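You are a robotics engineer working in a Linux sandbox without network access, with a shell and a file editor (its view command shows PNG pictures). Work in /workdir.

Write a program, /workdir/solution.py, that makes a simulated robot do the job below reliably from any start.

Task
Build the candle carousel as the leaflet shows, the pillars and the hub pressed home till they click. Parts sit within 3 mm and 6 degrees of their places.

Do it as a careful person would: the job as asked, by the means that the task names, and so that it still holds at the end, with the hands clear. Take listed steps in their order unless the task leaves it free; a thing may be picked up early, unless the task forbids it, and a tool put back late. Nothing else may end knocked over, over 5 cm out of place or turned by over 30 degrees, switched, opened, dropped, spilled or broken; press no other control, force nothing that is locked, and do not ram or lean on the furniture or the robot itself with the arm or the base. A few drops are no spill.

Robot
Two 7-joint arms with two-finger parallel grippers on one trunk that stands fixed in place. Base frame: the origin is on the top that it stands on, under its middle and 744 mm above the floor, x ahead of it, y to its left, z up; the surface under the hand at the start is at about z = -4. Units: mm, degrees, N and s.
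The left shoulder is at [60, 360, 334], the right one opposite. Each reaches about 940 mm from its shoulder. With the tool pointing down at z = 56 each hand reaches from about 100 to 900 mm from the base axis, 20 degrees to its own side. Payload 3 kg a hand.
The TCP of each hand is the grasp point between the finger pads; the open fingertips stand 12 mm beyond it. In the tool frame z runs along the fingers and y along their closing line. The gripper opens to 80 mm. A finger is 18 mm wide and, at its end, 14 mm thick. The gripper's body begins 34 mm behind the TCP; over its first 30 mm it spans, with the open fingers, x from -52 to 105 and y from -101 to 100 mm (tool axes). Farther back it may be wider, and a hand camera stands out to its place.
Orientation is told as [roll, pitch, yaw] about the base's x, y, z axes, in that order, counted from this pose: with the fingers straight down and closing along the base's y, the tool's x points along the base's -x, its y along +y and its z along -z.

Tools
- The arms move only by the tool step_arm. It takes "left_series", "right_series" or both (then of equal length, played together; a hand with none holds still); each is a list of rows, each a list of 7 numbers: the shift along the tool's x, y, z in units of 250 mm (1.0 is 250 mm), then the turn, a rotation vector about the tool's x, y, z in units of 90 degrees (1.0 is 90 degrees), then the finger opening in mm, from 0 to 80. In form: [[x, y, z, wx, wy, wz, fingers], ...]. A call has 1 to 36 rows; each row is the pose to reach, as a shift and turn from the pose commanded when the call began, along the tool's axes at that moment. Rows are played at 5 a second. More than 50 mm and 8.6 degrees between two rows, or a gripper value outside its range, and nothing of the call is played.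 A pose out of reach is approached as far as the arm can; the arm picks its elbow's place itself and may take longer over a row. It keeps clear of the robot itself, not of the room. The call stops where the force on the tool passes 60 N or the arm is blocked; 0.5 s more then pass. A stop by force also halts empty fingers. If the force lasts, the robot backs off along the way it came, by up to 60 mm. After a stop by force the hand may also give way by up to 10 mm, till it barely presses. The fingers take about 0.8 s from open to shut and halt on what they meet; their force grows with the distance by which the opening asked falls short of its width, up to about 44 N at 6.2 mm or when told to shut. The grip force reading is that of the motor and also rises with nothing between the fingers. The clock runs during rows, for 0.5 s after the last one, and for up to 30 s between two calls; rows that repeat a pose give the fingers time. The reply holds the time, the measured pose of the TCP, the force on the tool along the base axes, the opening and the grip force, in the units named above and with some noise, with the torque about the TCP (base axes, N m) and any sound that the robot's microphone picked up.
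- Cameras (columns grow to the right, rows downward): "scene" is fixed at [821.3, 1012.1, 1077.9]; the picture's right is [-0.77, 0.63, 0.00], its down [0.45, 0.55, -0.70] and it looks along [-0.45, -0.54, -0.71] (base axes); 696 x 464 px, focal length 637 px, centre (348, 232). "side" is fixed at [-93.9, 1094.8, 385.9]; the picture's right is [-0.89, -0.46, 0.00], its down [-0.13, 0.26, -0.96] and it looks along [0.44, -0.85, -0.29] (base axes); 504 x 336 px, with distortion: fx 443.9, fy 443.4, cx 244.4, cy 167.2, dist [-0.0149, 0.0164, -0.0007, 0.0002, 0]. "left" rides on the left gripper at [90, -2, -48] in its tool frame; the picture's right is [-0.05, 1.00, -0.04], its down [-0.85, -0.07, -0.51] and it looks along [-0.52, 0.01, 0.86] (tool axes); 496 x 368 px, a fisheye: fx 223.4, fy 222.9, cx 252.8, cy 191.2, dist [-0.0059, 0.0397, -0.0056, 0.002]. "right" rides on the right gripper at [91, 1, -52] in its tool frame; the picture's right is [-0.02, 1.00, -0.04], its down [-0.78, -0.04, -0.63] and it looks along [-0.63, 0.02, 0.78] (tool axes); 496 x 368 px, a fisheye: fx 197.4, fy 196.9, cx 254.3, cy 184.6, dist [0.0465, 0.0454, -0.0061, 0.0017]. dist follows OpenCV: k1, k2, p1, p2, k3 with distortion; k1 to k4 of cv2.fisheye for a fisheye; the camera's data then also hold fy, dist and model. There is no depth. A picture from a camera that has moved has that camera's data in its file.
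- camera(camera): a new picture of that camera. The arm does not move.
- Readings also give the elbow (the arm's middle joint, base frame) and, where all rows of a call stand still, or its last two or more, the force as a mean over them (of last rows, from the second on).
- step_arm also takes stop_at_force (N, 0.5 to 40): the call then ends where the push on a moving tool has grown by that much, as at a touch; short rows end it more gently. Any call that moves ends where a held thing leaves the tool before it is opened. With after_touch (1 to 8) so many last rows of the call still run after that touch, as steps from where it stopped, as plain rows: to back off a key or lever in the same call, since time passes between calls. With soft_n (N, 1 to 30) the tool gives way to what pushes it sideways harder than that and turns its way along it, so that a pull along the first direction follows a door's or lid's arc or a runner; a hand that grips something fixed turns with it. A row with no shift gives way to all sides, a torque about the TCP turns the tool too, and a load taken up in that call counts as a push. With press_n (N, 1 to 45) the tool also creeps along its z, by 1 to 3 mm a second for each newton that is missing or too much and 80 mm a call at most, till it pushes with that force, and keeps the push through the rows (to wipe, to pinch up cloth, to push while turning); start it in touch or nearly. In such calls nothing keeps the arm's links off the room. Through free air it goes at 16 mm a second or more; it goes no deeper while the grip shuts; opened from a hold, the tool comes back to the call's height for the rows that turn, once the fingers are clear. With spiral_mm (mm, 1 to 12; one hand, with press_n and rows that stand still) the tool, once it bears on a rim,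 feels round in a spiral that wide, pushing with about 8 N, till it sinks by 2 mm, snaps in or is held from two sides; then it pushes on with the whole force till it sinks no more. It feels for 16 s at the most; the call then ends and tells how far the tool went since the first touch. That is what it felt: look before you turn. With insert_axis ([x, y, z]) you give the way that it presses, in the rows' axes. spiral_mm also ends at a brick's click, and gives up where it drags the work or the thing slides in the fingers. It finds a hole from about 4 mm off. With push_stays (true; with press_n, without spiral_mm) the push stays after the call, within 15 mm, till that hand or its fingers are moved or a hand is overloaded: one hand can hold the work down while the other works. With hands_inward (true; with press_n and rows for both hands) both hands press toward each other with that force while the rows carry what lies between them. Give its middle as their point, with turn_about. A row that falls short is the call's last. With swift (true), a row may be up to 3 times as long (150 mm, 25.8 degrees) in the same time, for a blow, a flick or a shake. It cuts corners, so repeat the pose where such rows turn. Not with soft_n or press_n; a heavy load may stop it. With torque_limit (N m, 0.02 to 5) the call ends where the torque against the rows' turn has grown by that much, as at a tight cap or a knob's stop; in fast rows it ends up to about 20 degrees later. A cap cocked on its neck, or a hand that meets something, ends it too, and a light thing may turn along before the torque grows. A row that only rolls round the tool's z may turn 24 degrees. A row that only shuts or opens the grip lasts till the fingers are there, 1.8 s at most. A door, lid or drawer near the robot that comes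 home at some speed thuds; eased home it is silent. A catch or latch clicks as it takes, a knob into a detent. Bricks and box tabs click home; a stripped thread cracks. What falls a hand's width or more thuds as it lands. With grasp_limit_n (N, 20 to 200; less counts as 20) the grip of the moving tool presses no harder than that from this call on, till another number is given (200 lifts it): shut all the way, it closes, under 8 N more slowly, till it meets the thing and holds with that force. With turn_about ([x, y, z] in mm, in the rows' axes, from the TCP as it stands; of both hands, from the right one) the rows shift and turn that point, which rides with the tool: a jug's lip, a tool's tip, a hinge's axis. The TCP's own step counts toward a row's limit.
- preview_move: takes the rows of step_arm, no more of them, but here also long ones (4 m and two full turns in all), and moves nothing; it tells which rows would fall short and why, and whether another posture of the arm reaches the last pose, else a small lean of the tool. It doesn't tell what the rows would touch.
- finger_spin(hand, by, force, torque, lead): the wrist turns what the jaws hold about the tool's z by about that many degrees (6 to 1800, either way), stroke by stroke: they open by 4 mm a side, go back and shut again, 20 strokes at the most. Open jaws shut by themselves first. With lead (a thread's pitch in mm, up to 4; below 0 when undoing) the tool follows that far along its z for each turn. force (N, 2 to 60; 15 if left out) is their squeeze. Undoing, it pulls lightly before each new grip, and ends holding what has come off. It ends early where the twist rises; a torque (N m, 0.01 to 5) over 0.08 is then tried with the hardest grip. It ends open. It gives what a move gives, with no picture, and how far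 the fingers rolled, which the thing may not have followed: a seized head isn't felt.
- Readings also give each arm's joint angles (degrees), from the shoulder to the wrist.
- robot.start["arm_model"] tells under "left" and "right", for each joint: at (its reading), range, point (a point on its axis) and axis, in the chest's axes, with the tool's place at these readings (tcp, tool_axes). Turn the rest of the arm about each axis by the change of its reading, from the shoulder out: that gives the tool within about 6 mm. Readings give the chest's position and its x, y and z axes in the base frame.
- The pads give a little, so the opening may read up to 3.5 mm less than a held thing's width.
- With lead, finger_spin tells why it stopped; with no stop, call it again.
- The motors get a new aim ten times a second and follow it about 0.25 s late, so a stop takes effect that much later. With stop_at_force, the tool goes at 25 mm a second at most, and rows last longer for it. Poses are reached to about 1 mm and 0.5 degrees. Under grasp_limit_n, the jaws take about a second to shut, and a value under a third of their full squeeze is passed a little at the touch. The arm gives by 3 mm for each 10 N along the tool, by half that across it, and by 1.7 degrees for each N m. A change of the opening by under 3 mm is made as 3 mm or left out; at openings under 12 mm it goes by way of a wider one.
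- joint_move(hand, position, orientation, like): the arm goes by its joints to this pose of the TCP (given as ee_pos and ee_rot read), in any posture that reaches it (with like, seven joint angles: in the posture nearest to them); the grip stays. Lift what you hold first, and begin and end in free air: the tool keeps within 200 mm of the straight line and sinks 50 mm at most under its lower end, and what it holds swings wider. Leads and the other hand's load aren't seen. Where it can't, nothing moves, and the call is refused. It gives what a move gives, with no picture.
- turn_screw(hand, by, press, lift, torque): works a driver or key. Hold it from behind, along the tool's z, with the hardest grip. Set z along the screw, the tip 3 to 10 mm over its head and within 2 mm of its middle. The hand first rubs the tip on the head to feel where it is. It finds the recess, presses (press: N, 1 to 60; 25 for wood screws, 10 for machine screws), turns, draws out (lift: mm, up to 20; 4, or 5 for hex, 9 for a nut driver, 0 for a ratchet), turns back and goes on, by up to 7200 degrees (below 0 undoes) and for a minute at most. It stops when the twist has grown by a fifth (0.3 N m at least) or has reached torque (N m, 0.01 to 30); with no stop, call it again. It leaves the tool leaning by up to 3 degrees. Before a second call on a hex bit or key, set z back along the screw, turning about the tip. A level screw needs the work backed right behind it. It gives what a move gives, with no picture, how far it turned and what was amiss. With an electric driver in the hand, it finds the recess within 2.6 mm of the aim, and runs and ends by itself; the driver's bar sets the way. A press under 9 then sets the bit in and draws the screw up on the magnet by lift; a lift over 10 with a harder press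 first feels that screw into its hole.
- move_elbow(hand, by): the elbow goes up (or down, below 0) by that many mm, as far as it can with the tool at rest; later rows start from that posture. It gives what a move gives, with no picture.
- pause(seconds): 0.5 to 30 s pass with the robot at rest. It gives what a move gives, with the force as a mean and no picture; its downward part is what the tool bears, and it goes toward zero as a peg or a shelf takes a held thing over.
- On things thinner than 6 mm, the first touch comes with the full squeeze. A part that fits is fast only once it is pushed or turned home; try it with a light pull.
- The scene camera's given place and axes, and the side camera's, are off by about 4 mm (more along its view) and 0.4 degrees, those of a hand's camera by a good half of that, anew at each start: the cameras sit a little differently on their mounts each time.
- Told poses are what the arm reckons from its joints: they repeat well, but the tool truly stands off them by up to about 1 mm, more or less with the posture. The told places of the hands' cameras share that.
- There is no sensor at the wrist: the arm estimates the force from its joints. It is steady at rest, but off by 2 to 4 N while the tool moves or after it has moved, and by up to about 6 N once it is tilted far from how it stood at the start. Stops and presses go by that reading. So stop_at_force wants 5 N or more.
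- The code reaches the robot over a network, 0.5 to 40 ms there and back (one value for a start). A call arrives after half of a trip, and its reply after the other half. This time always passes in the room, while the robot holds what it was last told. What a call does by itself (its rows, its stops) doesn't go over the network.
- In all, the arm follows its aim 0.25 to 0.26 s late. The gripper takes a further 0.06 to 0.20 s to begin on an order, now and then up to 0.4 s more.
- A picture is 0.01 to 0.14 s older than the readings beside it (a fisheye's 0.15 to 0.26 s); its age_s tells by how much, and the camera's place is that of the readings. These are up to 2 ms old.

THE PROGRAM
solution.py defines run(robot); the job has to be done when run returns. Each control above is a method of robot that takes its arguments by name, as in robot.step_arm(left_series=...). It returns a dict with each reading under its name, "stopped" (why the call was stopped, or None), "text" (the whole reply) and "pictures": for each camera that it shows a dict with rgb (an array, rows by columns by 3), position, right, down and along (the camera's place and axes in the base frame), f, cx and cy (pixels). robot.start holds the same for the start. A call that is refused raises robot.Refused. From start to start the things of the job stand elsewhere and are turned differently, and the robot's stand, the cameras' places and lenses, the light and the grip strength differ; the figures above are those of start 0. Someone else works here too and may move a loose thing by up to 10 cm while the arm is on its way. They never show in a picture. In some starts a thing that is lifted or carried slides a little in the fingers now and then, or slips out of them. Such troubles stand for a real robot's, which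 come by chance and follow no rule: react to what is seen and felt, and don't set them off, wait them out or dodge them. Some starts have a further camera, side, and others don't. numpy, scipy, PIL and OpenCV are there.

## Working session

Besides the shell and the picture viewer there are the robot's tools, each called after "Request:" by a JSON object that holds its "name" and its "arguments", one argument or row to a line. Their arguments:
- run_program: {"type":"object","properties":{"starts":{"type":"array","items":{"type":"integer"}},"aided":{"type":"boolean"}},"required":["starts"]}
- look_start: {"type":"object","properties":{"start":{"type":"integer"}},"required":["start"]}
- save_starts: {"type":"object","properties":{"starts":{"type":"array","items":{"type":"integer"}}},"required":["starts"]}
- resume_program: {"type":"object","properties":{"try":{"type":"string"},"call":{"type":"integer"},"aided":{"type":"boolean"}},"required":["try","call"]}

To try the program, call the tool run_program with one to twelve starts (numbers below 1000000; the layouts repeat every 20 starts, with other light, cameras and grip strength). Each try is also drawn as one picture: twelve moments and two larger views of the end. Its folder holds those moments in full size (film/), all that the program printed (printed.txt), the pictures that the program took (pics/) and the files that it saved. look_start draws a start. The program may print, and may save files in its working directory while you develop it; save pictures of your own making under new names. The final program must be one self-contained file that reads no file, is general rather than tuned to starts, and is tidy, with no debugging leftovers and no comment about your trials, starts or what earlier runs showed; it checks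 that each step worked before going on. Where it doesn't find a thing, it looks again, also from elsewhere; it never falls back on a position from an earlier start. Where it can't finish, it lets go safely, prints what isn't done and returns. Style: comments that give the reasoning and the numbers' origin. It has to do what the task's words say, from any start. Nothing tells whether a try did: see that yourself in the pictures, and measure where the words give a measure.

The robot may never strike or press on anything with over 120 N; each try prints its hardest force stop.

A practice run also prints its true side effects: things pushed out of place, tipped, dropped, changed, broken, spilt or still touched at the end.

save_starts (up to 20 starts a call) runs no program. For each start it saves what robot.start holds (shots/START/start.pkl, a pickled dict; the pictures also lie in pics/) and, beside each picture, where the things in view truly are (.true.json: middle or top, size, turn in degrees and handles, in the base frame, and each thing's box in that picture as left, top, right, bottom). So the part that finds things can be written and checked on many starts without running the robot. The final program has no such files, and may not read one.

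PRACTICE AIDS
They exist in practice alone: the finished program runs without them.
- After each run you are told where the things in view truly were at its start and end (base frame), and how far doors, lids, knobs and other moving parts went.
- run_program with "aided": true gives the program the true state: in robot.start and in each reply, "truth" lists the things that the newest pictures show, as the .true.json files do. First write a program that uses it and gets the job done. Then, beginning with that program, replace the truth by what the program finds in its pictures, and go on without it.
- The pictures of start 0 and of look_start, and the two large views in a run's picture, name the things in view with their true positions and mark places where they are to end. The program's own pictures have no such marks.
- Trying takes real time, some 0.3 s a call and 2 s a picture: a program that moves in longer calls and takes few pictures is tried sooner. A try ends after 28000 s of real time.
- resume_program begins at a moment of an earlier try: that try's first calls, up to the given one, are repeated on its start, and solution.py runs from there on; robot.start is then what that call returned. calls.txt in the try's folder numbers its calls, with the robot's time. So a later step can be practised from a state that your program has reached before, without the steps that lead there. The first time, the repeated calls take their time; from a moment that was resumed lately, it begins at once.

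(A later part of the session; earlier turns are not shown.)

Request:
{"name": "run_program", "arguments": {
  "starts": [7,13,14,18,2,6],
  "aided": true
}}

```text
start 7: the program ran to its end; ended at 529 s after 394 calls; force stops 0; side effects: none; picture: runs/033_start7/film.png
truly, at the start (base frame, mm): carousel base middle [397.0, -70.0, 21.0], turned -80.0 degrees; spindle middle [419.0, 125.0, 105.0], turned -101.0 degrees; carousel disc middle [225.0, 180.0, 20.0], turned -114.0 degrees; fir tree middle [287.0, 284.0, 33.0], turned 80.0 degrees; toadstool middle [203.0, 252.0, 26.0], turned -99.0 degrees; wooden bell middle [236.0, 333.0, 27.0], turned 6.0 degrees; three-armed crown middle [398.0, -365.0, 25.0], turned 114.0 degrees; vane middle [224.0, -525.0, 27.0], turned -97.0 degrees; vane middle [271.0, -531.0, 27.0], turned -97.0 degrees; vane middle [318.0, -537.0, 27.0], turned -97.0 degrees; vane middle [364.0, -542.0, 27.0], turned -97.0 degrees; vane middle [411.0, -548.0, 27.0], turned -97.0 degrees; vane middle [458.0, -554.0, 27.0], turned -97.0 degrees; small red candle middle [353.0, 275.0, 38.0], turned 106.0 degrees; small red candle middle [345.0, 230.0, 38.0], turned -170.0 degrees; small red candle middle [336.0, 186.0, 38.0], turned 95.0 degrees
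truly, at the end (base frame, mm): carousel base middle [397.0, -70.0, 21.0], turned -80.0 degrees; spindle middle [445.0, -160.0, 20.0], turned 176.0 degrees; carousel disc middle [402.0, -76.0, 58.0], turned 40.0 degrees; fir tree middle [157.0, -63.0, 8.0], turned 140.0 degrees; toadstool middle [413.0, -45.0, 71.0], turned -60.0 degrees; wooden bell middle [369.0, -81.0, 72.0], turned -178.0 degrees; three-armed crown middle [398.0, -365.0, 25.0], turned 114.0 degrees; vane middle [224.0, -525.0, 27.0], turned -97.0 degrees; vane middle [271.0, -531.0, 27.0], turned -97.0 degrees; vane middle [318.0, -537.0, 27.0], turned -97.0 degrees; vane middle [364.0, -542.0, 27.0], turned -97.0 degrees; vane middle [411.0, -548.0, 27.0], turned -97.0 degrees; vane middle [458.0, -554.0, 27.0], turned -97.0 degrees; small red candle middle [362.0, 282.0, 38.0], turned 103.0 degrees; small red candle middle [352.0, 238.0, 38.0], turned -172.0 degrees; small red candle middle [341.0, 193.0, 38.0], turned 93.0 degrees

start 13: the program ran to its end; ended at 743 s after 591 calls; force stops 0; side effects: none; picture: runs/033_start13/film.png
truly, at the start (base frame, mm): carousel base middle [367.0, -132.0, 19.0], turned -113.0 degrees; spindle middle [423.0, 56.0, 104.0], turned -78.0 degrees; carousel disc middle [235.0, 46.0, 18.0], turned 117.0 degrees; fir tree middle [173.0, 127.0, 31.0], turned 102.0 degrees; toadstool middle [209.0, 152.0, 24.0], turned 52.0 degrees; wooden bell middle [175.0, 182.0, 25.0], turned 57.0 degrees; three-armed crown middle [446.0, -398.0, 23.0], turned -78.0 degrees; vane middle [293.0, -557.0, 25.0], turned -78.0 degrees; vane middle [340.0, -548.0, 25.0], turned -78.0 degrees; vane middle [387.0, -538.0, 25.0], turned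 -78.0 degrees; vane middle [434.0, -528.0, 25.0], turned -78.0 degrees; vane middle [480.0, -519.0, 25.0], turned -78.0 degrees; vane middle [527.0, -509.0, 25.0], turned -78.0 degrees; small red candle middle [307.0, 174.0, 36.0], turned -61.0 degrees; small red candle middle [293.0, 135.0, 36.0], turned -26.0 degrees; small red candle middle [300.0, 96.0, 36.0], turned 157.0 degrees
truly, at the end (base frame, mm): carousel base middle [367.0, -132.0, 19.0], turned -113.0 degrees; spindle middle [368.0, -132.0, 120.0], turned -94.0 degrees; carousel disc middle [368.0, -132.0, 62.0], turned 128.0 degrees; fir tree middle [394.0, -111.0, 82.0], turned 128.0 degrees; toadstool middle [336.0, -120.0, 75.0], turned 143.0 degrees; wooden bell middle [373.0, -166.0, 76.0], turned 4.0 degrees; three-armed crown middle [446.0, -398.0, 23.0], turned -78.0 degrees; vane middle [293.0, -557.0, 25.0], turned -78.0 degrees; vane middle [340.0, -548.0, 25.0], turned -78.0 degrees; vane middle [387.0, -538.0, 25.0], turned -78.0 degrees; vane middle [434.0, -528.0, 25.0], turned -78.0 degrees; vane middle [480.0, -519.0, 25.0], turned -78.0 degrees; vane middle [527.0, -509.0, 25.0], turned -78.0 degrees; small red candle middle [377.0, -207.0, 52.0], turned 97.0 degrees; small red candle middle [297.0, -102.0, 53.0], turned 178.0 degrees; small red candle middle [428.0, -85.0, 53.0], turned 87.0 degrees

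start 14: the program ran to its end; ended at 661 s after 485 calls; force stops 0; side effects: none; picture: runs/033_start14/film.png
truly, at the start (base frame, mm): carousel base middle [349.0, -38.0, 13.0], turned -86.0 degrees; spindle middle [510.0, 226.0, 96.0], turned -77.0 degrees; carousel disc middle [294.0, 220.0, 12.0], turned -123.0 degrees; fir tree middle [285.0, 343.0, 25.0], turned 160.0 degrees; toadstool middle [242.0, 274.0, 19.0], turned -125.0 degrees; wooden bell middle [226.0, 366.0, 19.0], turned -66.0 degrees; three-armed crown middle [426.0, -322.0, 15.0], turned -19.0 degrees; vane middle [246.0, -479.0, 19.0], turned -88.0 degrees; vane middle [293.0, -478.0, 19.0], turned -88.0 degrees; vane middle [339.0, -477.0, 19.0], turned -88.0 degrees; vane middle [386.0, -475.0, 19.0], turned -88.0 degrees; vane middle [433.0, -474.0, 19.0], turned -88.0 degrees; vane middle [479.0, -473.0, 19.0], turned -88.0 degrees; small red candle middle [390.0, 337.0, 30.0], turned 175.0 degrees; small red candle middle [400.0, 294.0, 30.0], turned 170.0 degrees; small red candle middle [410.0, 250.0, 30.0], turned 176.0 degrees
truly, at the end (base frame, mm): carousel base middle [349.0, -38.0, 13.0], turned -86.0 degrees; spindle middle [389.0, -142.0, 12.0], turned -168.0 degrees; carousel disc middle [341.0, -57.0, 46.0], turned 142.0 degrees; fir tree middle [285.0, 343.0, 25.0], turned 160.0 degrees; toadstool middle [419.0, -34.0, 51.0], turned -93.0 degrees; wooden bell middle [351.0, -91.0, 49.0], turned -171.0 degrees; three-armed crown middle [426.0, -322.0, 15.0], turned -19.0 degrees; vane middle [246.0, -479.0, 19.0], turned -88.0 degrees; vane middle [293.0, -478.0, 19.0], turned -88.0 degrees; vane middle [339.0, -477.0, 19.0], turned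 -88.0 degrees; vane middle [386.0, -475.0, 19.0], turned -88.0 degrees; vane middle [433.0, -474.0, 19.0], turned -88.0 degrees; vane middle [479.0, -473.0, 19.0], turned -88.0 degrees; small red candle middle [390.0, 337.0, 30.0], turned 175.0 degrees; small red candle middle [400.0, 294.0, 30.0], turned 170.0 degrees; small red candle middle [410.0, 250.0, 30.0], turned 176.0 degrees

start 18: the program ran to its end; ended at 1207 s after 1036 calls; force stops 0; side effects: none; picture: runs/033_start18/film.png
truly, at the start (base frame, mm): carousel base middle [367.0, -129.0, 15.0], turned -102.0 degrees; spindle middle [431.0, 104.0, 103.0], turned -89.0 degrees; carousel disc middle [220.0, 137.0, 14.0], turned -45.0 degrees; fir tree middle [243.0, 257.0, 28.0], turned -89.0 degrees; toadstool middle [195.0, 221.0, 21.0], turned 113.0 degrees; wooden bell middle [176.0, 298.0, 22.0], turned 34.0 degrees; three-armed crown middle [419.0, -408.0, 19.0], turned 83.0 degrees; vane middle [214.0, -549.0, 21.0], turned -90.0 degrees; vane middle [263.0, -549.0, 21.0], turned -90.0 degrees; vane middle [312.0, -549.0, 21.0], turned -90.0 degrees; vane middle [361.0, -548.0, 21.0], turned -90.0 degrees; vane middle [410.0, -548.0, 21.0], turned -90.0 degrees; vane middle [460.0, -547.0, 21.0], turned -90.0 degrees; small red candle middle [331.0, 245.0, 33.0], turned 163.0 degrees; small red candle middle [332.0, 198.0, 33.0], turned -61.0 degrees; small red candle middle [334.0, 151.0, 33.0], turned -145.0 degrees
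truly, at the end (base frame, mm): carousel base middle [367.0, -129.0, 15.0], turned -101.0 degrees; spindle middle [368.0, -129.0, 120.0], turned -110.0 degrees; carousel disc middle [367.0, -129.0, 60.0], turned 138.0 degrees; fir tree middle [391.0, -103.0, 79.0], turned -35.0 degrees; toadstool middle [334.0, -122.0, 73.0], turned -29.0 degrees; wooden bell middle [378.0, -161.0, 74.0], turned -78.0 degrees; three-armed crown middle [386.0, -132.0, 189.0], turned -12.0 degrees; vane middle [354.0, -190.0, 249.0], turned -104.0 degrees; vane middle [308.0, -146.0, 249.0], turned -164.0 degrees; vane middle [323.0, -84.0, 249.0], turned 136.0 degrees; vane middle [415.0, -172.0, 248.0], turned -44.0 degrees; vane middle [430.0, -110.0, 248.0], turned 16.0 degrees; vane middle [384.0, -66.0, 248.0], turned 76.0 degrees; small red candle middle [392.0, -204.0, 50.0], turned -100.0 degrees; small red candle middle [420.0, -70.0, 50.0], turned 144.0 degrees; small red candle middle [290.0, -114.0, 50.0], turned 132.0 degrees

start 2: the program ran to its end; ended at 1038 s after 913 calls; force stops 0; side effects: none; picture: runs/033_start2/film.png
truly, at the start (base frame, mm): carousel base middle [368.0, 30.0, 20.0], turned -81.0 degrees; spindle middle [478.0, 236.0, 106.0], turned -87.0 degrees; carousel disc middle [292.0, 244.0, 19.0], turned -8.0 degrees; fir tree middle [250.0, 397.0, 33.0], turned -27.0 degrees; toadstool middle [241.0, 318.0, 26.0], turned 119.0 degrees; wooden bell middle [299.0, 367.0, 27.0], turned 170.0 degrees; three-armed crown middle [471.0, -229.0, 25.0], turned -90.0 degrees; vane middle [290.0, -355.0, 27.0], turned -90.0 degrees; vane middle [338.0, -355.0, 27.0], turned -90.0 degrees; vane middle [386.0, -354.0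, 27.0], turned -90.0 degrees; vane middle [433.0, -354.0, 27.0], turned -90.0 degrees; vane middle [481.0, -354.0, 27.0], turned -90.0 degrees; vane middle [529.0, -353.0, 27.0], turned -90.0 degrees; small red candle middle [384.0, 371.0, 38.0], turned -171.0 degrees; small red candle middle [361.0, 337.0, 38.0], turned 164.0 degrees; small red candle middle [388.0, 279.0, 38.0], turned 102.0 degrees
truly, at the end (base frame, mm): carousel base middle [368.0, 30.0, 20.0], turned -81.0 degrees; spindle middle [368.0, 30.0, 122.0], turned -115.0 degrees; carousel disc middle [368.0, 30.0, 64.0], turned 159.0 degrees; fir tree middle [380.0, 61.0, 83.0], turned -1.0 degrees; toadstool middle [335.0, 25.0, 77.0], turned 37.0 degrees; wooden bell middle [389.0, 4.0, 77.0], turned 136.0 degrees; three-armed crown middle [362.0, 13.0, 190.0], turned -111.0 degrees; vane middle [311.0, 51.0, 247.0], turned 160.0 degrees; vane middle [322.0, -10.0, 247.0], turned -140.0 degrees; vane middle [417.0, 68.0, 247.0], turned 40.0 degrees; vane middle [427.0, 8.0, 246.0], turned -20.0 degrees; vane middle [359.0, 90.0, 247.0], turned 100.0 degrees; vane middle [379.0, -32.0, 247.0], turned -80.0 degrees; small red candle middle [395.0, 101.0, 54.0], turned 137.0 degrees; small red candle middle [292.0, 18.0, 54.0], turned 101.0 degrees; small red candle middle [416.0, -30.0, 54.0], turned 99.0 degrees

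start 6: the program ran to its end; ended at 1018 s after 888 calls; force stops 0; side effects: none; picture: runs/033_start6/film.png
truly, at the start (base frame, mm): carousel base middle [302.0, 40.0, 18.0], turned -74.0 degrees; spindle middle [466.0, 223.0, 104.0], turned -90.0 degrees; carousel disc middle [261.0, 242.0, 17.0], turned 22.0 degrees; fir tree middle [307.0, 369.0, 31.0], turned -127.0 degrees; toadstool middle [247.0, 323.0, 24.0], turned -1.0 degrees; wooden bell middle [223.0, 421.0, 25.0], turned 6.0 degrees; three-armed crown middle [354.0, -256.0, 22.0], turned -67.0 degrees; vane middle [248.0, -459.0, 25.0], turned -69.0 degrees; vane middle [293.0, -441.0, 25.0], turned -69.0 degrees; vane middle [338.0, -424.0, 25.0], turned -69.0 degrees; vane middle [382.0, -406.0, 25.0], turned -69.0 degrees; vane middle [427.0, -389.0, 24.0], turned -69.0 degrees; vane middle [472.0, -371.0, 24.0], turned -69.0 degrees; small red candle middle [346.0, 367.0, 36.0], turned -148.0 degrees; small red candle middle [372.0, 314.0, 36.0], turned -140.0 degrees; small red candle middle [372.0, 268.0, 36.0], turned 19.0 degrees
truly, at the end (base frame, mm): carousel base middle [302.0, 41.0, 18.0], turned -74.0 degrees; spindle middle [302.0, 41.0, 121.0], turned -128.0 degrees; carousel disc middle [302.0, 41.0, 62.0], turned 45.0 degrees; fir tree middle [325.0, 17.0, 82.0], turned 145.0 degrees; toadstool middle [311.0, 73.0, 75.0], turned 38.0 degrees; wooden bell middle [270.0, 33.0, 76.0], turned -121.0 degrees; three-armed crown middle [320.0, 46.0, 189.0], turned 16.0 degrees; vane middle [260.0, -3.0, 247.0], turned -134.0 degrees; vane middle [320.0, -18.0, 247.0], turned -74.0 degrees; vane middle [243.0, 57.0, 247.0], turned 166.0 degrees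; vane middle [347.0, 87.0, 246.0], turned 46.0 degrees; vane middle [364.0, 27.0, 246.0], turned -14.0 degrees; vane middle [286.0, 102.0, 246.0], turned 106.0 degrees; small red candle middle [228.0, 20.0, 52.0], turned 59.0 degrees; small red candle middle [321.0, 115.0, 52.0], turned 6.0 degrees; small red candle middle [357.0, -13.0, 52.0], turned 23.0 degrees
```

```bash
cd /workdir; dev/sum.sh 033 14 170; cat /tmp/k1.txt /tmp/k2.txt | sed 's/  */ /g' | cut -c1-260
```

```text
== 033_start2
[913 1038s] !! The carousel is built.
[913 1038s] RETURNED
== 033_start6
[888 1018s] !! The carousel is built.
[888 1018s] RETURNED
== 033_start7
[98 140s] !! check spindle agr 0.31 n 50 in seat [-0.1 0.1 -0. ] lean 3.1 yaw -39.7 | true mid-mine [ 49.2 -90.8 -101.8] foot -7.0 tilt 101 yaw 177.0
[164 219s] !! disc: the disc does not show in the fingers as it was taken
[185 245s] !! disc: it was put down, as a fresh grip may do better
[189 249s] !! disc: a close look calls for another plan
[236 304s] !! check disc agr 0.98 n 246 in seat [-0.1 -0.1 -4.2] lean 0.4 yaw -0.4 | true mid-mine [ 0.2 -1.5 -6.9] foot 42.0 tilt 0 yaw 39.0
[245 314s] !! check disc agr 0.99 n 954 in seat [-0. -0.6 -5.3] lean 0.2 yaw -0.4 | true mid-mine [ 0.2 -1.2 -6.9] foot 42.0 tilt 0 yaw 39.0
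[332 434s] !! tree: the tree slid in the fingers
[336 438s] !! tree: the tree left the fingers
[361 477s] !! tree: the right arm stopped: out of reach
[371 492s] !! side tree agr 0.88 n 260 tcp [7.5 0.7 3.6] rot [-0.7 22. 3.2] foot [8.4 0.6 4.8] w 19.1 | true mid-mine [0.4 0.7 0.9] foot 390.0 tilt 37 yaw 33.0
[388 515s] >> step_arm stopped in row 2 (left hand): the held thing left the tool; the commanded pose is now the measured one ['heard: thud']
[389 516s] !! tree: the tree left the fingers
[389 516s] !! tree: the right arm has no free way
[394 529s] !! Not done: a disc does not show right in its place; the right arm has no free way; not mounted: tree, candle, candle, candle, pillar, pillar, pillar, crown, 
== 033_start13
[301 382s] !! the pillar is not where it was
[308 390s] !! candle: something was moved
[499 584s] !! pillar: the left arm has no free way
[518 613s] !! pillar: no hand can take it
[524 623s] !! pillar: the left arm has no free way
[530 634s] !! pillar: no hand can take it
[536 644s] !! pillar: the left arm has no free way
[591 743s] !! Not done: the left arm has no free way; not mounted: pillar, crown, hub, vane, vane, vane, vane, vane, vane
[591 743s] RETURNED
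== 033_start14
[109 158s] !! spindle: a close look calls for another plan
[129 177s] !! spindle: it stopped 2.7 mm above its place
[236 297s] !! check disc agr 0.93 n 288 in seat [-0.2 -2.6 -2.6] lean 20.0 yaw 119.9 | true mid-mine [-3.7 1.6 -3.5] foot 18.0 tilt 21 yaw 154.0
[246 308s] !! check disc agr 0.95 n 992 in seat [-0.4 -2.6 -2.5] lean 20.1 yaw 119.8 | true mid-mine [-3.3 1.1 -3.4] foot 18.0 tilt 21 yaw 154.0
[269 343s] !! toadstool: a close look calls for another plan
[289 365s] !! toadstool: the disc does not show where it should be
[333 438s] !! toadstool: it was put down, as a fresh grip may do better
[355 476s] !! toadstool: the disc does not show where it should be
[375 507s] !! toadstool: it was put down, as a fresh grip may do better
[396 541s] !! toadstool: the disc does not show where it should be
[417 570s] !! toadstool: it was put down, as a fresh grip may do better
[436 598s] !! toadstool: the disc does not show where it should be
[485 661s] !! Not done: a disc does not show right in its place; the disc does not show where it should be; not mounted: toadstool, tree, candle, candle, candle, pillar, 
[485 661s] RETURNED
== 033_start18
[148 202s] !! disc: it was put down, as this grip leads nowhere
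[313 408s] !! bell: the fingers touched something on their way down
[357 467s] !! side bell agr 0.80 n 50 tcp [-0.4 0. 0. ] rot [-0. 0.3 -0.5] foot [-0.3 0.3 0.2] w 17.4 | true mid-mine [-0.5 -0.8 0.6] foot 57.0 tilt 1 yaw 112.0
[1036 1207s] !! The carousel is built.
[1036 1207s] RETURNED
7 FAILED 5s 17 ['vane: DROP vane [ 373. -662. 11.] z [-0.1 -0.5 0.8]', 'vane: no hand can take it'] (17, 'place vane')
11 FAILED 14s 16 ['disc: DROP disc [274. 220. 21.] z [-0.2 -0.5 -0.8]', 'disc: no hand can take it'] (0, 'pick disc')
14 FAILED 11s 16 ['disc: DROP disc [247. 133. 15.] z [ 0.2 0.5 -0.8]', 'disc: no hand can take it'] (1, 'pick disc')
15 FAILED 5s 17 ['vane: DROP vane [ 341. -587. 47.] z [ 0.9 0.3 -0. ]', 'vane: no hand can take it'] (30, 'pick vane')
20 FAILED 31s 17 ['vane: DROP vane [ 297. -210. 12.] z [-0.2 -1. 0.1]', 'vane: it was put down, as this grip leads nowhere'] (19, 'place vane')
22 FAILED 12s 16 ['disc: DROP disc [300. 153. 17.] z [ 0. -0.5 -0.8]', 'disc: no hand can take it'] (1, 'pick disc')
27 FAILED 15s 17 ['vane: DROP vane [ 392. -582. 51.] z [ 0.6 0.8 -0. ]', 'vane: it was put down, as this grip leads nowhere'] (21, 'place vane')
40 FAILED 13s 16 ['disc: DROP disc [301. 402. 19.] z [-0.1 -0.5 -0.8]', 'disc: no hand can take it'] (4, 'pick disc')
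46 FAILED 60s 20 ['toadstool: DROP toadstool [256. 273. 13.] z [ 0.6 -0.8 0.1]', 'toadstool: it was put down, as this grip leads nowhere', 'tree: the left arm has no free way'] (163, 'pick tree')
48 FAILED 6s 17 ['vane: DROP vane [ 410. -538. 14.] z [0.2 0.7 0.7]', 'vane: no hand can take it'] (15, 'place vane')
56 FAILED 36s 17 ['toadstool: DROP tree [209. 335. 8.] z [-0.5 0.8 -0.2]', 'tree: no hand can take it'] (12, 'place toadstool')
60 FAILED 9s 16 ['crown: DROP crown [344. -74. 11.] z [-0. -0. 1.]', 'crown: no hand can take it'] (5, 'pick crown')
66 FAILED 34s 16 ['tree: DROP tree [293. 349. 11.] z [-0.3 0.9 -0.2]', 'tree: no hand can take it'] (12, 'place bell')
74 FAILED 13s 16 ['spindle: DROP spindle [547. 235. 2.] z [ 0.5 0.9 -0. ]', 'spindle: the left arm has no free way'] (11, 'pick spindle')
75 FAILED 6s 17 ['vane: DROP vane [ 385. -565. 47.] z [ 0.9 -0.4 -0. ]', 'vane: no hand can take it'] (29, 'pick vane')
77 FAILED 13s 16 ['disc: DROP disc [313. 190. 18.] z [ 0.5 0.2 -0.8]', 'disc: no hand can take it'] (2, 'pick disc')
79 FAILED 15s 16 ['disc: DROP disc [249. 271. 21.] z [ 0.5 -0.1 -0.8]', 'disc: no hand can take it'] (3, 'pick disc')
86 FAILED 13s 16 ['disc: DROP disc [230. 236. 19.] z [ 0.5 -0.2 -0.8]', 'disc: no hand can take it'] (3, 'pick disc')
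89 FAILED 25s 16 ['toadstool: DROP tree [309. 393. 6.] z [ 0.4 -0.9 -0.2]', 'toadstool: the left arm has no free way'] (11, 'pick tree')
90 FAILED 53s 17 ['toadstool: DROP bell [276. 377. 16.] z [-0.1 -1. -0.2]', 'bell: it was put down, as this grip leads nowhere', 'bell: no hand can take it'] (25, 'pick bell')
92 FAILED 6s 17 ['vane: DROP vane [ 566. -459. 12.] z [-0.5 -0.6 0.7]', 'vane: no hand can take it'] (18, 'place vane')
95 FAILED 38s 17 ['toadstool: DROP toadstool [208. 284. 11.] z [ 1. -0.2 0.1]', 'toadstool: no hand can take it'] (16, 'place tree')
97 FAILED 8s 17 ['vane: DROP vane [ 373. -439. 47.] z [ 0.8 -0.6 -0. ]', 'vane: no hand can take it'] (16, 'place vane')
98 FAILED 64s 16 ['toadstool: DROP tree [211. 212. 8.] z [ 0.9 0.5 -0.2]', 'toadstool: it was put down, as this grip leads nowhere', 'toadstool: the right arm stopped: out of reach'] (13, 'pick tree')
100 FAILED 12s 16 ['disc: DROP disc [277. 401. 19.] z [ 0.5 -0.2 -0.8]', 'disc: no hand can take it'] (4, 'pick disc')
102 FAILED 12s 16 ['disc: DROP disc [334. 192. 17.] z [ 0.1 -0.5 -0.8]', 'disc: no hand can take it'] (1, 'pick disc')
103 FAILED 38s 17 ['toadstool: DROP bell [220. 346. 10.] z [-0.7 0.7 -0.2]', 'bell: no hand can take it'] (9, 'place tree')
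112 FAILED 8s 16 ['crown: DROP crown [ 391. -307. 8.] z [ 0. 0. -1.]', 'crown: no hand can take it'] (14, 'pick crown')
10 FAILED 26s 16 ['vane: the fingers shut to 10.3 mm'] (19, 'place tree')
11 FAILED 31s 16 ['vane: the fingers shut to 10.3 mm'] (20, 'place tree')
12 FAILED 25s 16 ['vane: the fingers shut to 10.2 mm'] (17, 'place vane')
14 FAILED 28s 16 ['vane: the fingers shut to 10.2 mm'] (17, 'place vane')
15 FAILED 29s 16 ['vane: the fingers shut to 10.9 mm'] (18, 'place bell')
16 FAILED 25s 16 ['vane: the fingers shut to 10.2 mm'] (21, 'place tree')
17 FAILED 27s 16 ['vane: the fingers shut to 10.3 mm'] (30, 'place tree')
18 FAILED 20s 16 ['vane: the fingers shut to 10.8 mm'] (16, 'pick bell')
19 FAILED 21s 16 ['vane: the fingers shut to 10.8 mm'] (14, 'place vane')
ok 1
```

```bash
cd /workdir && for s in 7 14; do grep "spindle\|feel\|press" runs/033_start$s/printed.txt | sed 's/  */ /g; s/true mid-mine//' | cut -c1-190 | awk -F'[][ ]' '$2<175' | head -30; echo; done
```

```text
[30 36s] search spindle {} [[417.0, 125.0, 7.0]] 2.4s
[64 101s] PICK spindle left [422. 124. 188.] yaw -30 tilt 2 cost 0.0 q [ 33. -12. -0. 145. 1. 48. 2.] cpu 23
[70 111s] sight spindle agr 0.84 n 63 d [-0.2 -0.4 -0.1] rot [-0.6 -0.6 0. ] |  [ 1. -0.3 -3.1] foot 3.0 tilt 2 yaw -101.0
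[72 114s] feel miss [ 0.3 -0.2 -0.4] dF [-0.8 1.7 1. ]
[74 115s] sight spindle agr 0.87 n 158 d [ 0.6 -0.2 -1.7] rot [ 0. 0.2 -0. ] |  [ 0.1 -0. -1.4] foot 3.0 tilt 2 yaw -101.0
[79 120s] PLACE spindle left [396. -69. 202.] yaw -50 tilt -0 cost 0.0 q [ 52. 5. -0. 125. 0. 49. 1.] cpu 23
[83 124s] held spindle agr 0.88 n 97 tcp [-0.1 -0.2 -0. ] rot [ 0.3 0.3 -0.1] foot [ 0.8 -1. -0. ] w 5.5 |  [ 0.8 -0.6 -0.8] foot 67.0 tilt 1 yaw -124.0
[89 128s] held spindle agr 0.93 n 67 tcp [ 0.3 0. 28.8] rot [-0.3 -4.2 -0.1] foot [-12.9 0.9 28.5] w 5.5 |  [-3.3 3.5 27.3] foot 50.0 tilt 0 yaw -125.0
[94 136s] feel miss [ 0.3 0.3 -0.3] dF [0. 1.1 1.8]
[98 140s] !! check spindle agr 0.31 n 50 in seat [-0.1 0.1 -0. ] lean 3.1 yaw -39.7 |  [ 49.2 -90.8 -101.8] foot -7.0 tilt 101 yaw 177.0
[107 149s] check spindle agr 0.47 n 119 in seat [-2.6 0.4 -0. ] lean 1.0 yaw -60.0 |  [ 48.9 -90.4 -101.7] foot -7.0 tilt 101 yaw 177.0
[107 149s] sight spindle agr 0.31 n 50 d [-0.4 0.5 -0. ] rot [ 0.3 -3.1 20.4] in seat [-0.1 0.1 -0. ] lean 3.1 yaw -39.7 |  [ 49.2 -90.8 -101.7] foot -7.0 tilt 101 yaw 177.0
[117 170s] feel miss [ 0.1 0. -0.2] dF [-1.4 0.2 -1.1]
[137 189s] feel miss [ 0.7 -0.1 2.3] dF [ 1.5 -0.3 6. ]
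[150 205s] feel miss [-0.1 -0.4 0.2] dF [-0.4 0.6 1.9]

[29 34s] search spindle {} [] 2.0s
[55 79s] search spindle {} [[509.0, 228.0, -1.0]] 2.2s
[92 136s] PICK spindle left [511. 223. 178.] yaw -18 tilt 1 cost 0.0 q [ 17. -5. 0. 139. -2. 46. 0.] cpu 28
[97 145s] sight spindle agr 0.78 n 70 d [-1.4 -0.5 0.3] rot [-0. 1.3 0. ] |  [-0.4 0.9 -3.5] foot -4.0 tilt 2 yaw -77.0
[99 148s] feel miss [-0.1 0.3 0.4] dF [ 0.7 -0.1 1.1]
[101 150s] sight spindle agr 0.84 n 167 d [-0.3 0.3 -0. ] rot [0.1 0.5 0. ] |  [-0.9 0.8 -3.4] foot -4.0 tilt 2 yaw -77.0
[106 154s] PLACE spindle left [349. -38. 193.] yaw -56 tilt -0 cost 0.0 q [ 54. -2. 0. 136. -0. 46. -2.] cpu 28
[109 158s] held spindle agr 0.89 n 75 tcp [-4.6 0.2 20.9] rot [-0.2 -1.3 -0.3] foot [-8.6 0.9 20.8] w 4.3 |  [-4.8 5.7 17.4] foot 58.0 tilt 0 yaw -115.0
[109 158s] !! spindle: a close look calls for another plan
[109 158s] PLACE spindle left [347. -34. 214.] yaw -56 tilt 1 cost 0.0 q [ 54. -4. -0. 135. 0. 51. -2.] cpu 30
[113 162s] held spindle agr 0.85 n 75 tcp [-0. 0. -0.] rot [-0. -0.1 -0. ] foot [-0.2 0. -0. ] w 4.3 |  [-4.3 5.6 17.8] foot 79.0 tilt 1 yaw -115.0
[116 164s] held spindle agr 0.86 n 75 tcp [-0. -0. -0.] rot [-0. -0.1 0. ] foot [-0.3 0.1 -0. ] w 4.3 |  [-4.2 5.9 18.5] foot 62.0 tilt 1 yaw -115.0
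[122 171s] feel miss [ 0.4 -0.5 4.3] dF [-0.9 0. 1.7]
[126 174s] press [(0.0, 1), (0.0, 7), (0.0, 13), (-0.1, 20), (-0.1, 1)] [ 0.1 -0.1 -0.1] [-2.4 -0.2 0.8]
[128 175s] held spindle agr 0.87 n 69 tcp [-0. 0.1 -0. ] rot [ 0.1 0.4 -0.1] foot [ 1.2 -0.1 0. ] w 4.3 |  [-4.4 4.8 18.4] foot 34.0 tilt 1 yaw -115.0
[129 177s] !! spindle: it stopped 2.7 mm above its place
[129 177s] PLACE spindle left [349. -34. 214.] yaw -86 tilt 1 cost 0.3 q [ 54. -4. 0. 135. -1. 51. -32.] cpu 31
[133 181s] held spindle agr 0.87 n 74 tcp [0.1 0.1 0. ] rot [ 0. -0.2 -0.2] foot [-0.6 -0. -0. ] w 4.3 |  [-0.8 7.4 18.2] foot 78.0 tilt 1 yaw -145.0
[139 185s] held spindle agr 0.85 n 75 tcp [ 0. -0.1 0. ] rot [-0.1 -0.1 0.3] foot [-0.2 0.1 0. ] w 4.3 |  [-1.3 7.4 17.8] foot 63.0 tilt 1 yaw -145.0
[144 192s] feel miss [0.4 0. 4.2] dF [0.1 0.4 2.3]
[148 196s] press [(0.0, 1), (0.0, 6), (0.1, 13), (0.0, 18), (-0.5, 0)] [-0.1 0.1 -0.5] [-0.6 0.6 -0.2]
[152 199s] check spindle agr 0.57 n 60 in seat [-0.4 -0.1 0. ] lean 4.6 yaw -34.0 |  [ 35.8 -87.2 -96.9] foot -14.0 tilt 103 yaw -160.0
[152 199s] sight spindle agr 0.57 n 60 d [-0.3 -0.3 0. ] rot [ 0.4 4.8 68.1] in seat [-0.4 -0.1 0. ] lean 4.5 yaw -34.0 |  [ 29.2 -90.8 -96.6] foot -14.0 tilt 103 yaw -160.0
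[161 216s] feel miss [-0. 0.2 0.2] dF [ 0.1 0. -0.5]
```

```bash
cd /workdir/dev && cat > t35.py <<'EOF'
from snapl import load
G,b=load('033_start14',109); globals().update({k:v for k,v in G.items() if k not in('print','run','sys')}); w=b.world
a=b.arm.other; point=b.arm.held.middle; balls=a.surroundings(); heading=bearing(point-a.chain.shoulder); ray=unit(vec(-.4,0,1))
for tilt in (-50,-35,-20,0,60,80,95):
  for side in (0,-40,180,140,-140):
    out=[]
    for far in (200,270,350):
        g=a.viewpoint(point-far*(tool_axes(heading+side,tilt)@ray),heading+side,tilt); ps=a.chain.postures(g)
        out.append((round(a.room(g,balls)),ps and round(a.link_gap(ps[0],balls)),ps and bool(a.route(a.joints,ps[0]))))
    print(tilt,side,(tool_axes(heading+side,tilt)@ray).round(1),out)
EOF
python3 t35.py | sed 's/np.float64//g'; cd ..; rm -f v/a.png; python3 dev/pics.py 033_start7:83,89,98 033_start14:109,152 033_start2:$(grep "check spindle" runs/033_start2/printed.txt | head -1 | sed 's/\[//; s/ .*//')
```

```text
-50 0 [ 0.6  0.7 -0.3] [(-40, [], []), (0, [], []), (-55, [], [])]
-50 -40 [ 0.9  0.1 -0.3] [(-48, [], []), (-2, [], []), (21, [], [])]
-50 180 [-0.6 -0.7 -0.3] [(-45, -126, False), (1, -138, False), (30, [], [])]
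-50 140 [-0.9 -0.1 -0.3] [(-40, -24, False), (1, -10, False), (-7, [], [])]
-50 -140 [-0.  -0.9 -0.3] [(-29, -131, False), (11, -136, False), (30, [], [])]
-35 0 [ 0.6  0.6 -0.5] [(-48, [], []), (-37, [], []), (9, [], [])]
-35 -40 [ 0.8  0.1 -0.5] [(-74, -84, False), (-54, -30, False), (-35, 36, False)]
-35 180 [-0.6 -0.6 -0.5] [(-47, -98, False), (-39, -75, False), (24, -91, False)]
-35 140 [-0.8 -0.1 -0.5] [(-48, -63, True), (-36, 1, True), (25, 11, True)]
-35 -140 [-0.  -0.8 -0.5] [(-98, -146, False), (-71, -87, False), (-14, -67, False)]
-20 0 [ 0.5  0.5 -0.7] [(-66, -68, False), (-69, -10, False), (-41, 53, True)]
-20 -40 [ 0.7  0.1 -0.7] [(-104, -118, False), (-107, -74, True), (-91, -11, False)]
-20 180 [-0.5 -0.5 -0.7] [(-98, -144, True), (-78, -75, True), (-21, -15, False)]
-20 140 [-0.7 -0.1 -0.7] [(-65, -123, True), (-48, -63, False), (-13, 14, True)]
-20 -140 [-0.  -0.7 -0.7] [(-112, [], []), (-114, [], []), (-83, -39, False)]
0 0 [ 0.3  0.3 -0.9] [(-85, -136, False), (-115, -75, True), (-104, 3, True)]
0 -40 [ 0.4  0.  -0.9] [(-88, -135, False), (-107, -76, True), (-116, 2, True)]
0 180 [-0.3 -0.3 -0.9] [(-84, -136, False), (-115, -76, True), (-120, -15, True)]
0 140 [-0.4 -0.  -0.9] [(-95, -138, False), (-116, -76, True), (-101, -12, True)]
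0 -140 [-0.  -0.4 -0.9] [(-88, [], []), (-92, [], []), (-108, [], [])]
60 0 [-0.4 -0.5 -0.8] [(-39, -134, False), (5, [], []), (30, [], [])]
60 -40 [-0.6 -0.1 -0.8] [(-26, -20, False), (9, -14, False), (23, [], [])]
60 180 [ 0.4  0.5 -0.8] [(-37, [], []), (-16, [], []), (-58, [], [])]
60 140 [ 0.6  0.1 -0.8] [(-34, -27, False), (-20, -2, False), (-6, 1, False)]
60 -140 [ 0.   0.6 -0.8] [(1, -26, False), (23, [], []), (30, -12, True)]
80 0 [-0.6 -0.6 -0.5] [(14, [], []), (5, [], []), (15, [], [])]
80 -40 [-0.8 -0.1 -0.5] [(-28, -62, False), (-45, [], []), (-22, [], [])]
80 180 [ 0.6  0.6 -0.5] [(20, [], []), (-28, [], []), (-69, [], [])]
80 140 [ 0.8  0.1 -0.5] [(8, -17, False), (-5, -45, False), (-24, -38, False)]
80 -140 [ 0.   0.8 -0.5] [(30, 2, True), (30, -6, True), (30, 11, True)]
95 0 [-0.6 -0.7 -0.3] [(-7, [], []), (-19, [], []), (-21, [], [])]
95 -40 [-0.9 -0.1 -0.3] [(-42, [], []), (-29, [], []), (-18, [], [])]
95 180 [ 0.6  0.7 -0.3] [(26, [], []), (-25, [], []), (-70, [], [])]
95 140 [ 0.9  0.1 -0.3] [(-15, -76, False), (-34, -59, False), (-15, -10, False)]
95 -140 [ 0.   1.  -0.3] [(-1, 4, True), (10, 17, True), (26, 41, True)]
```

View /workdir/v/a.png

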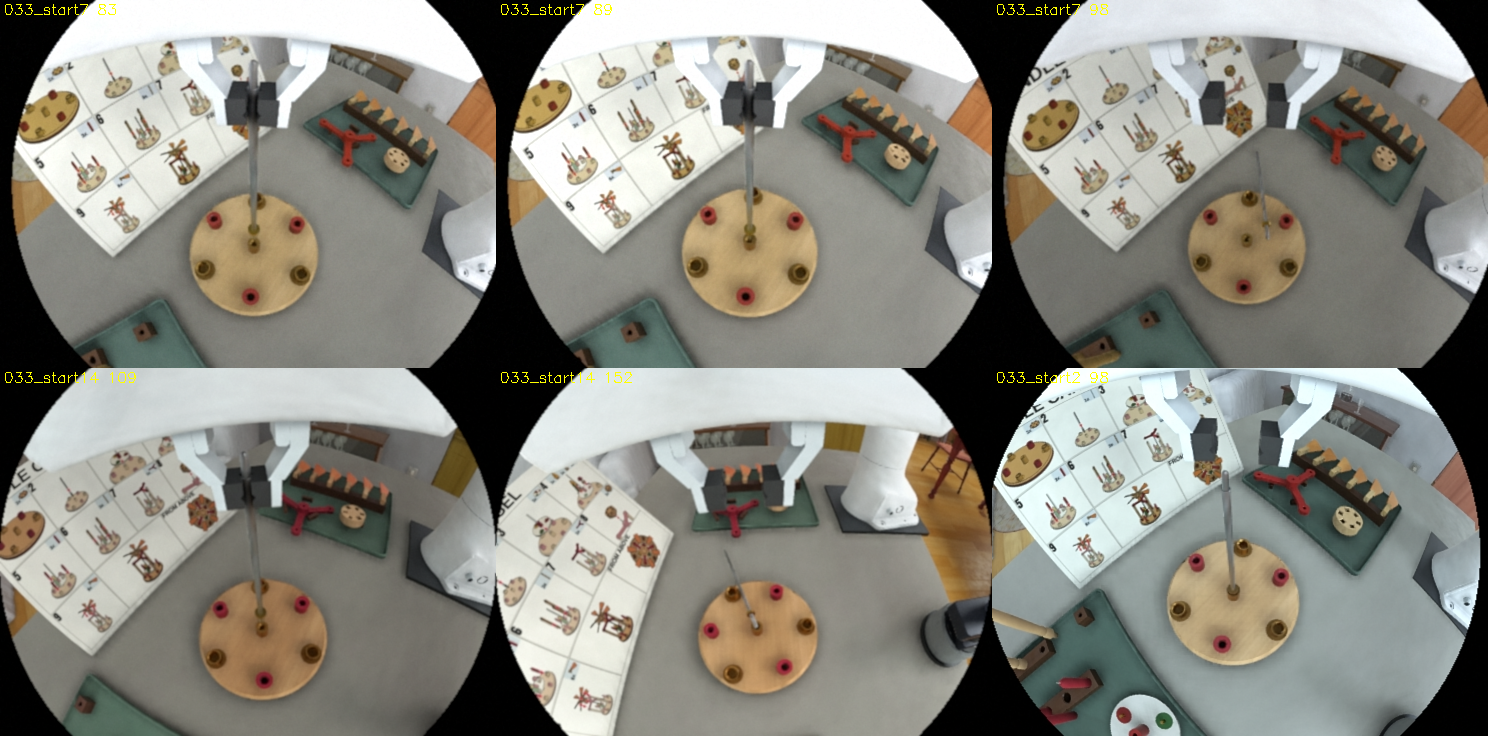

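```bash
cd /workdir && for f in runs/02[16]_*/printed.txt runs/033_*/printed.txt; do echo $(echo $f | cut -d/ -f2) $(grep "check spindle" $f | sed 's/.*agr \([0-9.]*\) n \([0-9]*\).*lean \([0-9.]*\).*/\1,\2,\3/') '|' $(grep "sight spindle.*in seat" $f | sed 's/.*agr 0\([0-9.]*\) n \([0-9]*\).*/\1,\2/' | head -9) '|' $(grep "held spindle" $f | sed 's/.*agr 0\([0-9.]*\) n \([0-9]*\).*/\1,\2/' | head -3); done
```

```text
021_start0 0.58,81,1.0 | .59,81 .93,65 .81,67 .85,45 .88,44 .67,38 .93,131 .88,80 | .91,114 .89,114
021_start1 0.71,73,2.0 | .71,73 .88,57 .88,67 .28,46 .28,59 .83,39 | .90,100 .87,100
021_start10 0.82,69,2.1 | .83,69 .84,60 .93,58 .83,36 .65,42 .93,43 .89,62 .77,16 | .90,101 .90,101
021_start3 0.84,74,1.1 | .84,74 .95,59 .27,87 .21,27 .53,50 .33,49 .90,105 .90,28 | .90,104 .92,104
021_start4 0.85,75,0.1 | .85,75 .83,59 .85,64 .25,50 .32,49 .16,57 .93,117 .76,14 | .87,99 .86,99
021_start5 0.76,71,0.1 | .83,73 .77,58 .86,59 .22,30 .87,43 .91,40 .91,62 .87,72 | .87,100 .87,99
021_start6 | |
021_start7 0.62,73,1.4 | .63,72 .85,56 .70,74 .20,30 .81,34 | .89,97 .84,97
021_start8 0.84,77,1.9 | .82,74 .89,53 .87,51 .13,36 .87,20 .80,40 .87,63 .76,14 | .89,100 .89,100
021_start9 0.87,75,1.0 | .87,75 .94,60 .88,70 .88,42 .67,41 .83,47 .90,69 .84,34 | .88,98 .87,98
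026_start1 0.72,75,1.8 | .80,72 .90,59 .85,58 .91,43 .22,51 .81,47 .86,30 .89,63 | .89,105 .86,105
026_start11 0.80,71,1.3 | .80,71 .82,57 .81,68 .13,24 .17,43 .90,44 .83,45 .89,42 | .87,98 .86,98
026_start12 0.80,72,1.6 | .79,72 .72,64 .82,65 .25,42 .90,46 .91,43 .75,45 .90,28 | .89,97 .91,98
026_start13 0.88,79,0.9 | .88,79 .77,59 .68,65 .85,47 .63,48 .89,42 | .92,103 .87,103
026_start14 0.23,62,0.7 0.36,129,0.7 | | .85,98 .92,68
026_start15 0.57,74,0.3 | .57,74 .74,57 .85,60 .74,55 .92,43 .83,49 .88,32 .79,31 | .87,103 .83,103
026_start16 0.86,73,1.1 | .86,73 .91,63 .86,67 .23,46 .25,65 .87,40 .84,47 .83,21 | .93,101 .92,101
026_start17 0.75,70,0.3 | .76,71 .81,57 .38,59 .82,31 .18,56 .80,44 .85,30 .86,18 | .91,98 .93,98
026_start18 0.80,79,0.7 | .80,79 .77,53 .85,50 .16,48 .87,44 .85,37 .91,64 .50,7 .50,13 | .89,102 .84,102
026_start19 0.79,78,1.5 | .80,77 .75,50 .81,57 .27,50 .79,42 | .85,104 .92,104
026_start6 0.77,71,0.1 | .77,71 .74,53 .82,58 .21,44 | .85,99 .81,99
026_start7 | |
033_start13 0.91,83,2.1 | .90,83 .76,59 .86,73 .93,42 .92,46 .86,49 | .91,102 .89,102
033_start14 0.57,60,4.6 | .57,60 .14,64 .23,63 | .89,75 .85,75 .86,75
033_start18 0.81,81,1.6 | .82,80 .76,53 .87,50 .85,36 .86,42 .87,44 .89,78 .79,16 | .88,107 .83,107
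033_start2 0.83,74,1.7 | .83,74 .79,48 .87,65 .85,32 .89,29 .88,46 .95,129 .89,64 | .90,97 .93,99
033_start6 0.84,74,2.1 | .83,74 .66,54 .91,52 .79,34 .82,27 .92,42 .89,95 .79,15 | .81,99 .91,99
033_start7 0.31,50,3.1 0.47,119,1.0 | .31,50 .23,60 .21,77 .17,24 .21,40 | .88,97 .93,67
```

```bash
cd /workdir && cat > dev/pp.sh <<'EOF'
#!/bin/bash
# pp.sh RUN from to [width] : the main lines
grep -v "sight base\|>> step_arm stopped in row.*force" /workdir/runs/$1/printed.txt | awk -F'[][ ]' -v a=${2:-0} -v b=${3:-9999} '!/^\[/ || ($2>=a && $2<=b)' | sed 's/  */ /g; s/true mid-mine//' | cut -c1-${4:-170} | head -50
EOF
dev/pp.sh 033_start7 140 168; dev/pp.sh 033_start7 320 390 | grep -v "sight disc"; dev/pp.sh 033_start13 300 309;  dev/pp.sh 033_start13 494 512; dev/pp.sh 033_start18 130 150
```

```text
[141 193s] check disc agr 0.98 n 451 in seat [0.6 0.1 0.5] lean 0.3 yaw -179.2 |  [ 1.2 0.5 -0.2] foot 37.0 tilt 0 yaw -140.0
[141 193s] PICK disc right [ 372. -136. 63.] yaw -87 tilt 71 cost 2.8 q [ 10. 13. 0. 156. 93. 70. 12.] cpu 29
[148 202s] sight disc agr 0.93 n 184 d [0.7 0.1 0.6] rot [0.2 0.1 1.1] in seat [0.3 0.1 0.5] lean 0.2 yaw -179.3 |  [ 0.5 0.4 -0.8] foot 37.0 tilt 0 yaw -140.0
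[150 205s] feel miss [-0.1 -0.4 0.2] dF [-0.4 0.6 1.9]
[152 206s] sight disc agr 0.93 n 525 d [ 0.2 -0.2 -0.6] rot [-0.1 -0.2 -0.1] in seat [ 0.5 0.3 -0.3] lean 0.1 yaw -179.3 |  [ 0.3 0.6 -0.2] foot 37.0 tilt 0 yaw -140.0
[158 211s] width 14.8 exp 16.0
[158 211s] PLACE disc right [397. -71. 74.] yaw 94 tilt 71 cost 13.2 q [ 58. 21. -0. 109. -37. 112. -29.] cpu 29
[164 219s] held disc agr 0.23 n 348 tcp [-30.2 -0.4 24.2] rot [-0.2 11.2 1. ] foot [-28.2 -0.8 28.9] w 14.8 |  [ 1.2 -0.5 0.1] foot 247.0 tilt 1 yaw 25.0
[164 219s] !! disc: the disc does not show in the fingers as it was taken
[164 219s] PLACE disc right [397. -71. 74.] yaw 94 tilt 71 cost 23.2 q [ 58. 21. -0. 109. -37. 112. -29.] cpu 31
 
[322 425s] sight tree agr 0.93 n 59 d [ 0.3 0.1 -0.4] rot [-0.1 0.1 0. ] |  [-0.2 0.6 -0.5] foot 4.0 tilt 0 yaw 80.0
[324 428s] feel miss [-0.5 0.6 0.4] dF [1. 2.5 0.6]
[326 429s] sight tree agr 0.95 n 194 d [0.2 0.2 0.8] rot [-0.2 -0. -0. ] |  [-0.4 0.3 -1.3] foot 4.0 tilt 0 yaw 80.0
[332 434s] !! tree: the tree slid in the fingers
[334 435s] held tree agr 0.92 n 87 tcp [-0.9 1.7 9.4] rot [-0.1 1. -1.5] foot [-0.4 2.1 9.6] w 15.2 |  [-1.1 1.6 2. ] foot 4.0 tilt 0 yaw 93.0
[334 435s] PLACE tree right [419. -97. 95.] yaw -86 tilt 15 cost 5.3 q [ 39. 4. -2. 151. 37. 21. 90.] cpu 60
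[335 437s] >> step_arm stopped in row 2 (right hand): the held thing left the tool; the commanded pose is now the measured one []
[336 438s] !! tree: the tree left the fingers
[344 449s] search tree {} [] 0.3s
[344 449s] search tree {'fallen': True} [('[275.1 306. 17.3] lean 101.9 yaw 60.3', 0.74)] 2.7s
[344 449s] PICK tree right [273. 308. 18.] yaw -41 tilt 18 cost 13.5 q [68. 42. 2. 99. 29. 31. 86.] cpu 65
[350 466s] sight tree agr 0.94 n 155 d [ 0.9 -1. 1.2] rot [ 1.8 3.5 -0.1] |  [-0.3 0.7 -1.4] foot -10.0 tilt 101 yaw 38.0
[353 470s] feel miss [ 0.4 -0. 1.1] dF [-0.8 -2.1 6. ]
[355 471s] sight tree agr 0.66 n 357 d [ 0.8 1.5 -0. ] rot [ 2.3 -2.4 0.2] |  [-0.2 0.2 -2.2] foot -11.0 tilt 101 yaw 38.0
[361 477s] !! tree: the right arm stopped: out of reach
[371 492s] !! side tree agr 0.88 n 260 tcp [7.5 0.7 3.6] rot [-0.7 22. 3.2] foot [8.4 0.6 4.8] w 19.1 |  [0.4 0.7 0.9] foot 390.0 tilt 37 yaw 33.0
[371 492s] PICK tree left [402. 28. 425.] yaw 23 tilt 33 cost 0.4 q [ 21. -10. -8. 112. 47. 99. 21.] cpu 69
[378 503s] sight tree agr 0.87 n 228 d [-0.1 -0. 0.7] rot [1.6 0.4 0.8] |  [ 0.5 1.6 -0.2] foot 390.0 tilt 37 yaw 33.0
[380 509s] feel miss [-0.4 -0.6 -0.6] dF [ 0.5 0.7 -0.4]
[382 510s] sight tree agr 0.75 n 318 d [ 0. -0.3 -0.8] rot [-2. 2. 2.4] |  [0.5 0.9 1.3] foot 390.0 tilt 36 yaw 33.0
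[388 515s] >> step_arm stopped in row 2 (left hand): the held thing left the tool; the commanded pose is now the measured one ['heard: thud']
[389 516s] !! tree: the tree left the fingers
[389 516s] !! tree: the right arm has no free way
[389 516s] !! tree: the right arm has no free way
[389 516s] !! tree: the right arm has no free way
[389 516s] !! tree: the right arm has no free way
[389 516s] !! tree: the right arm has no free way
[389 516s] !! tree: the right arm has no free way
[389 516s] !! tree: the right arm has no free way
[389 516s] !! tree: the right arm has no free way
[389 516s] !! tree: the right arm has no free way
[389 516s] !! tree: the right arm has no free way
[389 516s] !! tree: the right arm has no free way
[389 516s] !! tree: the right arm has no free way
 
[301 382s] !! the pillar is not where it was
[308 390s] search pillar {} [] 0.9s
[308 390s] search pillar {'fallen': True} [('[461.5 55.9 6.2] lean 90.7 yaw 133.9', 0.93)] 0.4s
[308 390s] !! candle: something was moved
[308 390s] PICK candle right [301. 97. 57.] yaw 84 tilt 20 cost 0.5 q [ 64. 24. 0. 119. -8. 56. -14.] cpu 51
 
[494 578s] press [(0.0, 4), (-0.2, 10), (-1.3, 15), (-1.3, 8)] [ 0.3 -0.6 -1.3] [-1.5 3.6 8. ]
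[498 582s] check pillar agr 0.90 n 116 in seat [ 0.1 -0.3 -0.1] lean 0.3 yaw 72.0 
[498 582s] PICK pillar left [560. 158. 13.] yaw 46 tilt 21 cost 6.9 q [ 17. 32. -1. 115. 22. 49. 46.] cpu 60
[499 584s] !! pillar: the left arm has no free way
[506 592s] search pillar {} [] 1.0s
[506 592s] PICK pillar left [560. 160. 8.] yaw 47 tilt 20 cost 30.3 q [ 17. 32. -0. 116. 22. 47. 47.] cpu 62
[506 592s] !! pillar: the left arm has no free way
[512 602s] search pillar {} [] 1.2s
[512 602s] PICK pillar left [560. 160. 9.] yaw 47 tilt 20 cost 37.7 q [ 17. 32. -0. 116. 22. 47. 47.] cpu 64
[512 602s] !! pillar: the left arm has no free way
 
[133 188s] sight disc agr 0.94 n 474 d [ 0.9 0.6 -0.1] rot [-0.1 0.1 0.4] |  [-0.8 -0.9 -0.9] foot -3.0 tilt 0 yaw -45.0
[135 191s] feel miss [-0.2 -0.9 -0.5] dF [-1.1 0.3 -0.8]
[137 192s] sight disc agr 0.95 n 882 d [-0.1 0. 0.3] rot [-0.1 0.1 0. ] |  [-0.8 -1. -1.2] foot -3.0 tilt 0 yaw -45.0
[143 197s] width 16.5 exp 16.8
[146 200s] feel miss [0.4 0.1 1.1] dF [ 0.4 -1. 5.8]
[148 202s] !! disc: it was put down, as this grip leads nowhere
[148 202s] PICK disc right [221. 138. 32.] yaw 51 tilt 0 cost 0.2 q [ 72. 22. 0. 132. 0. 26. 21.] cpu 28
 
```

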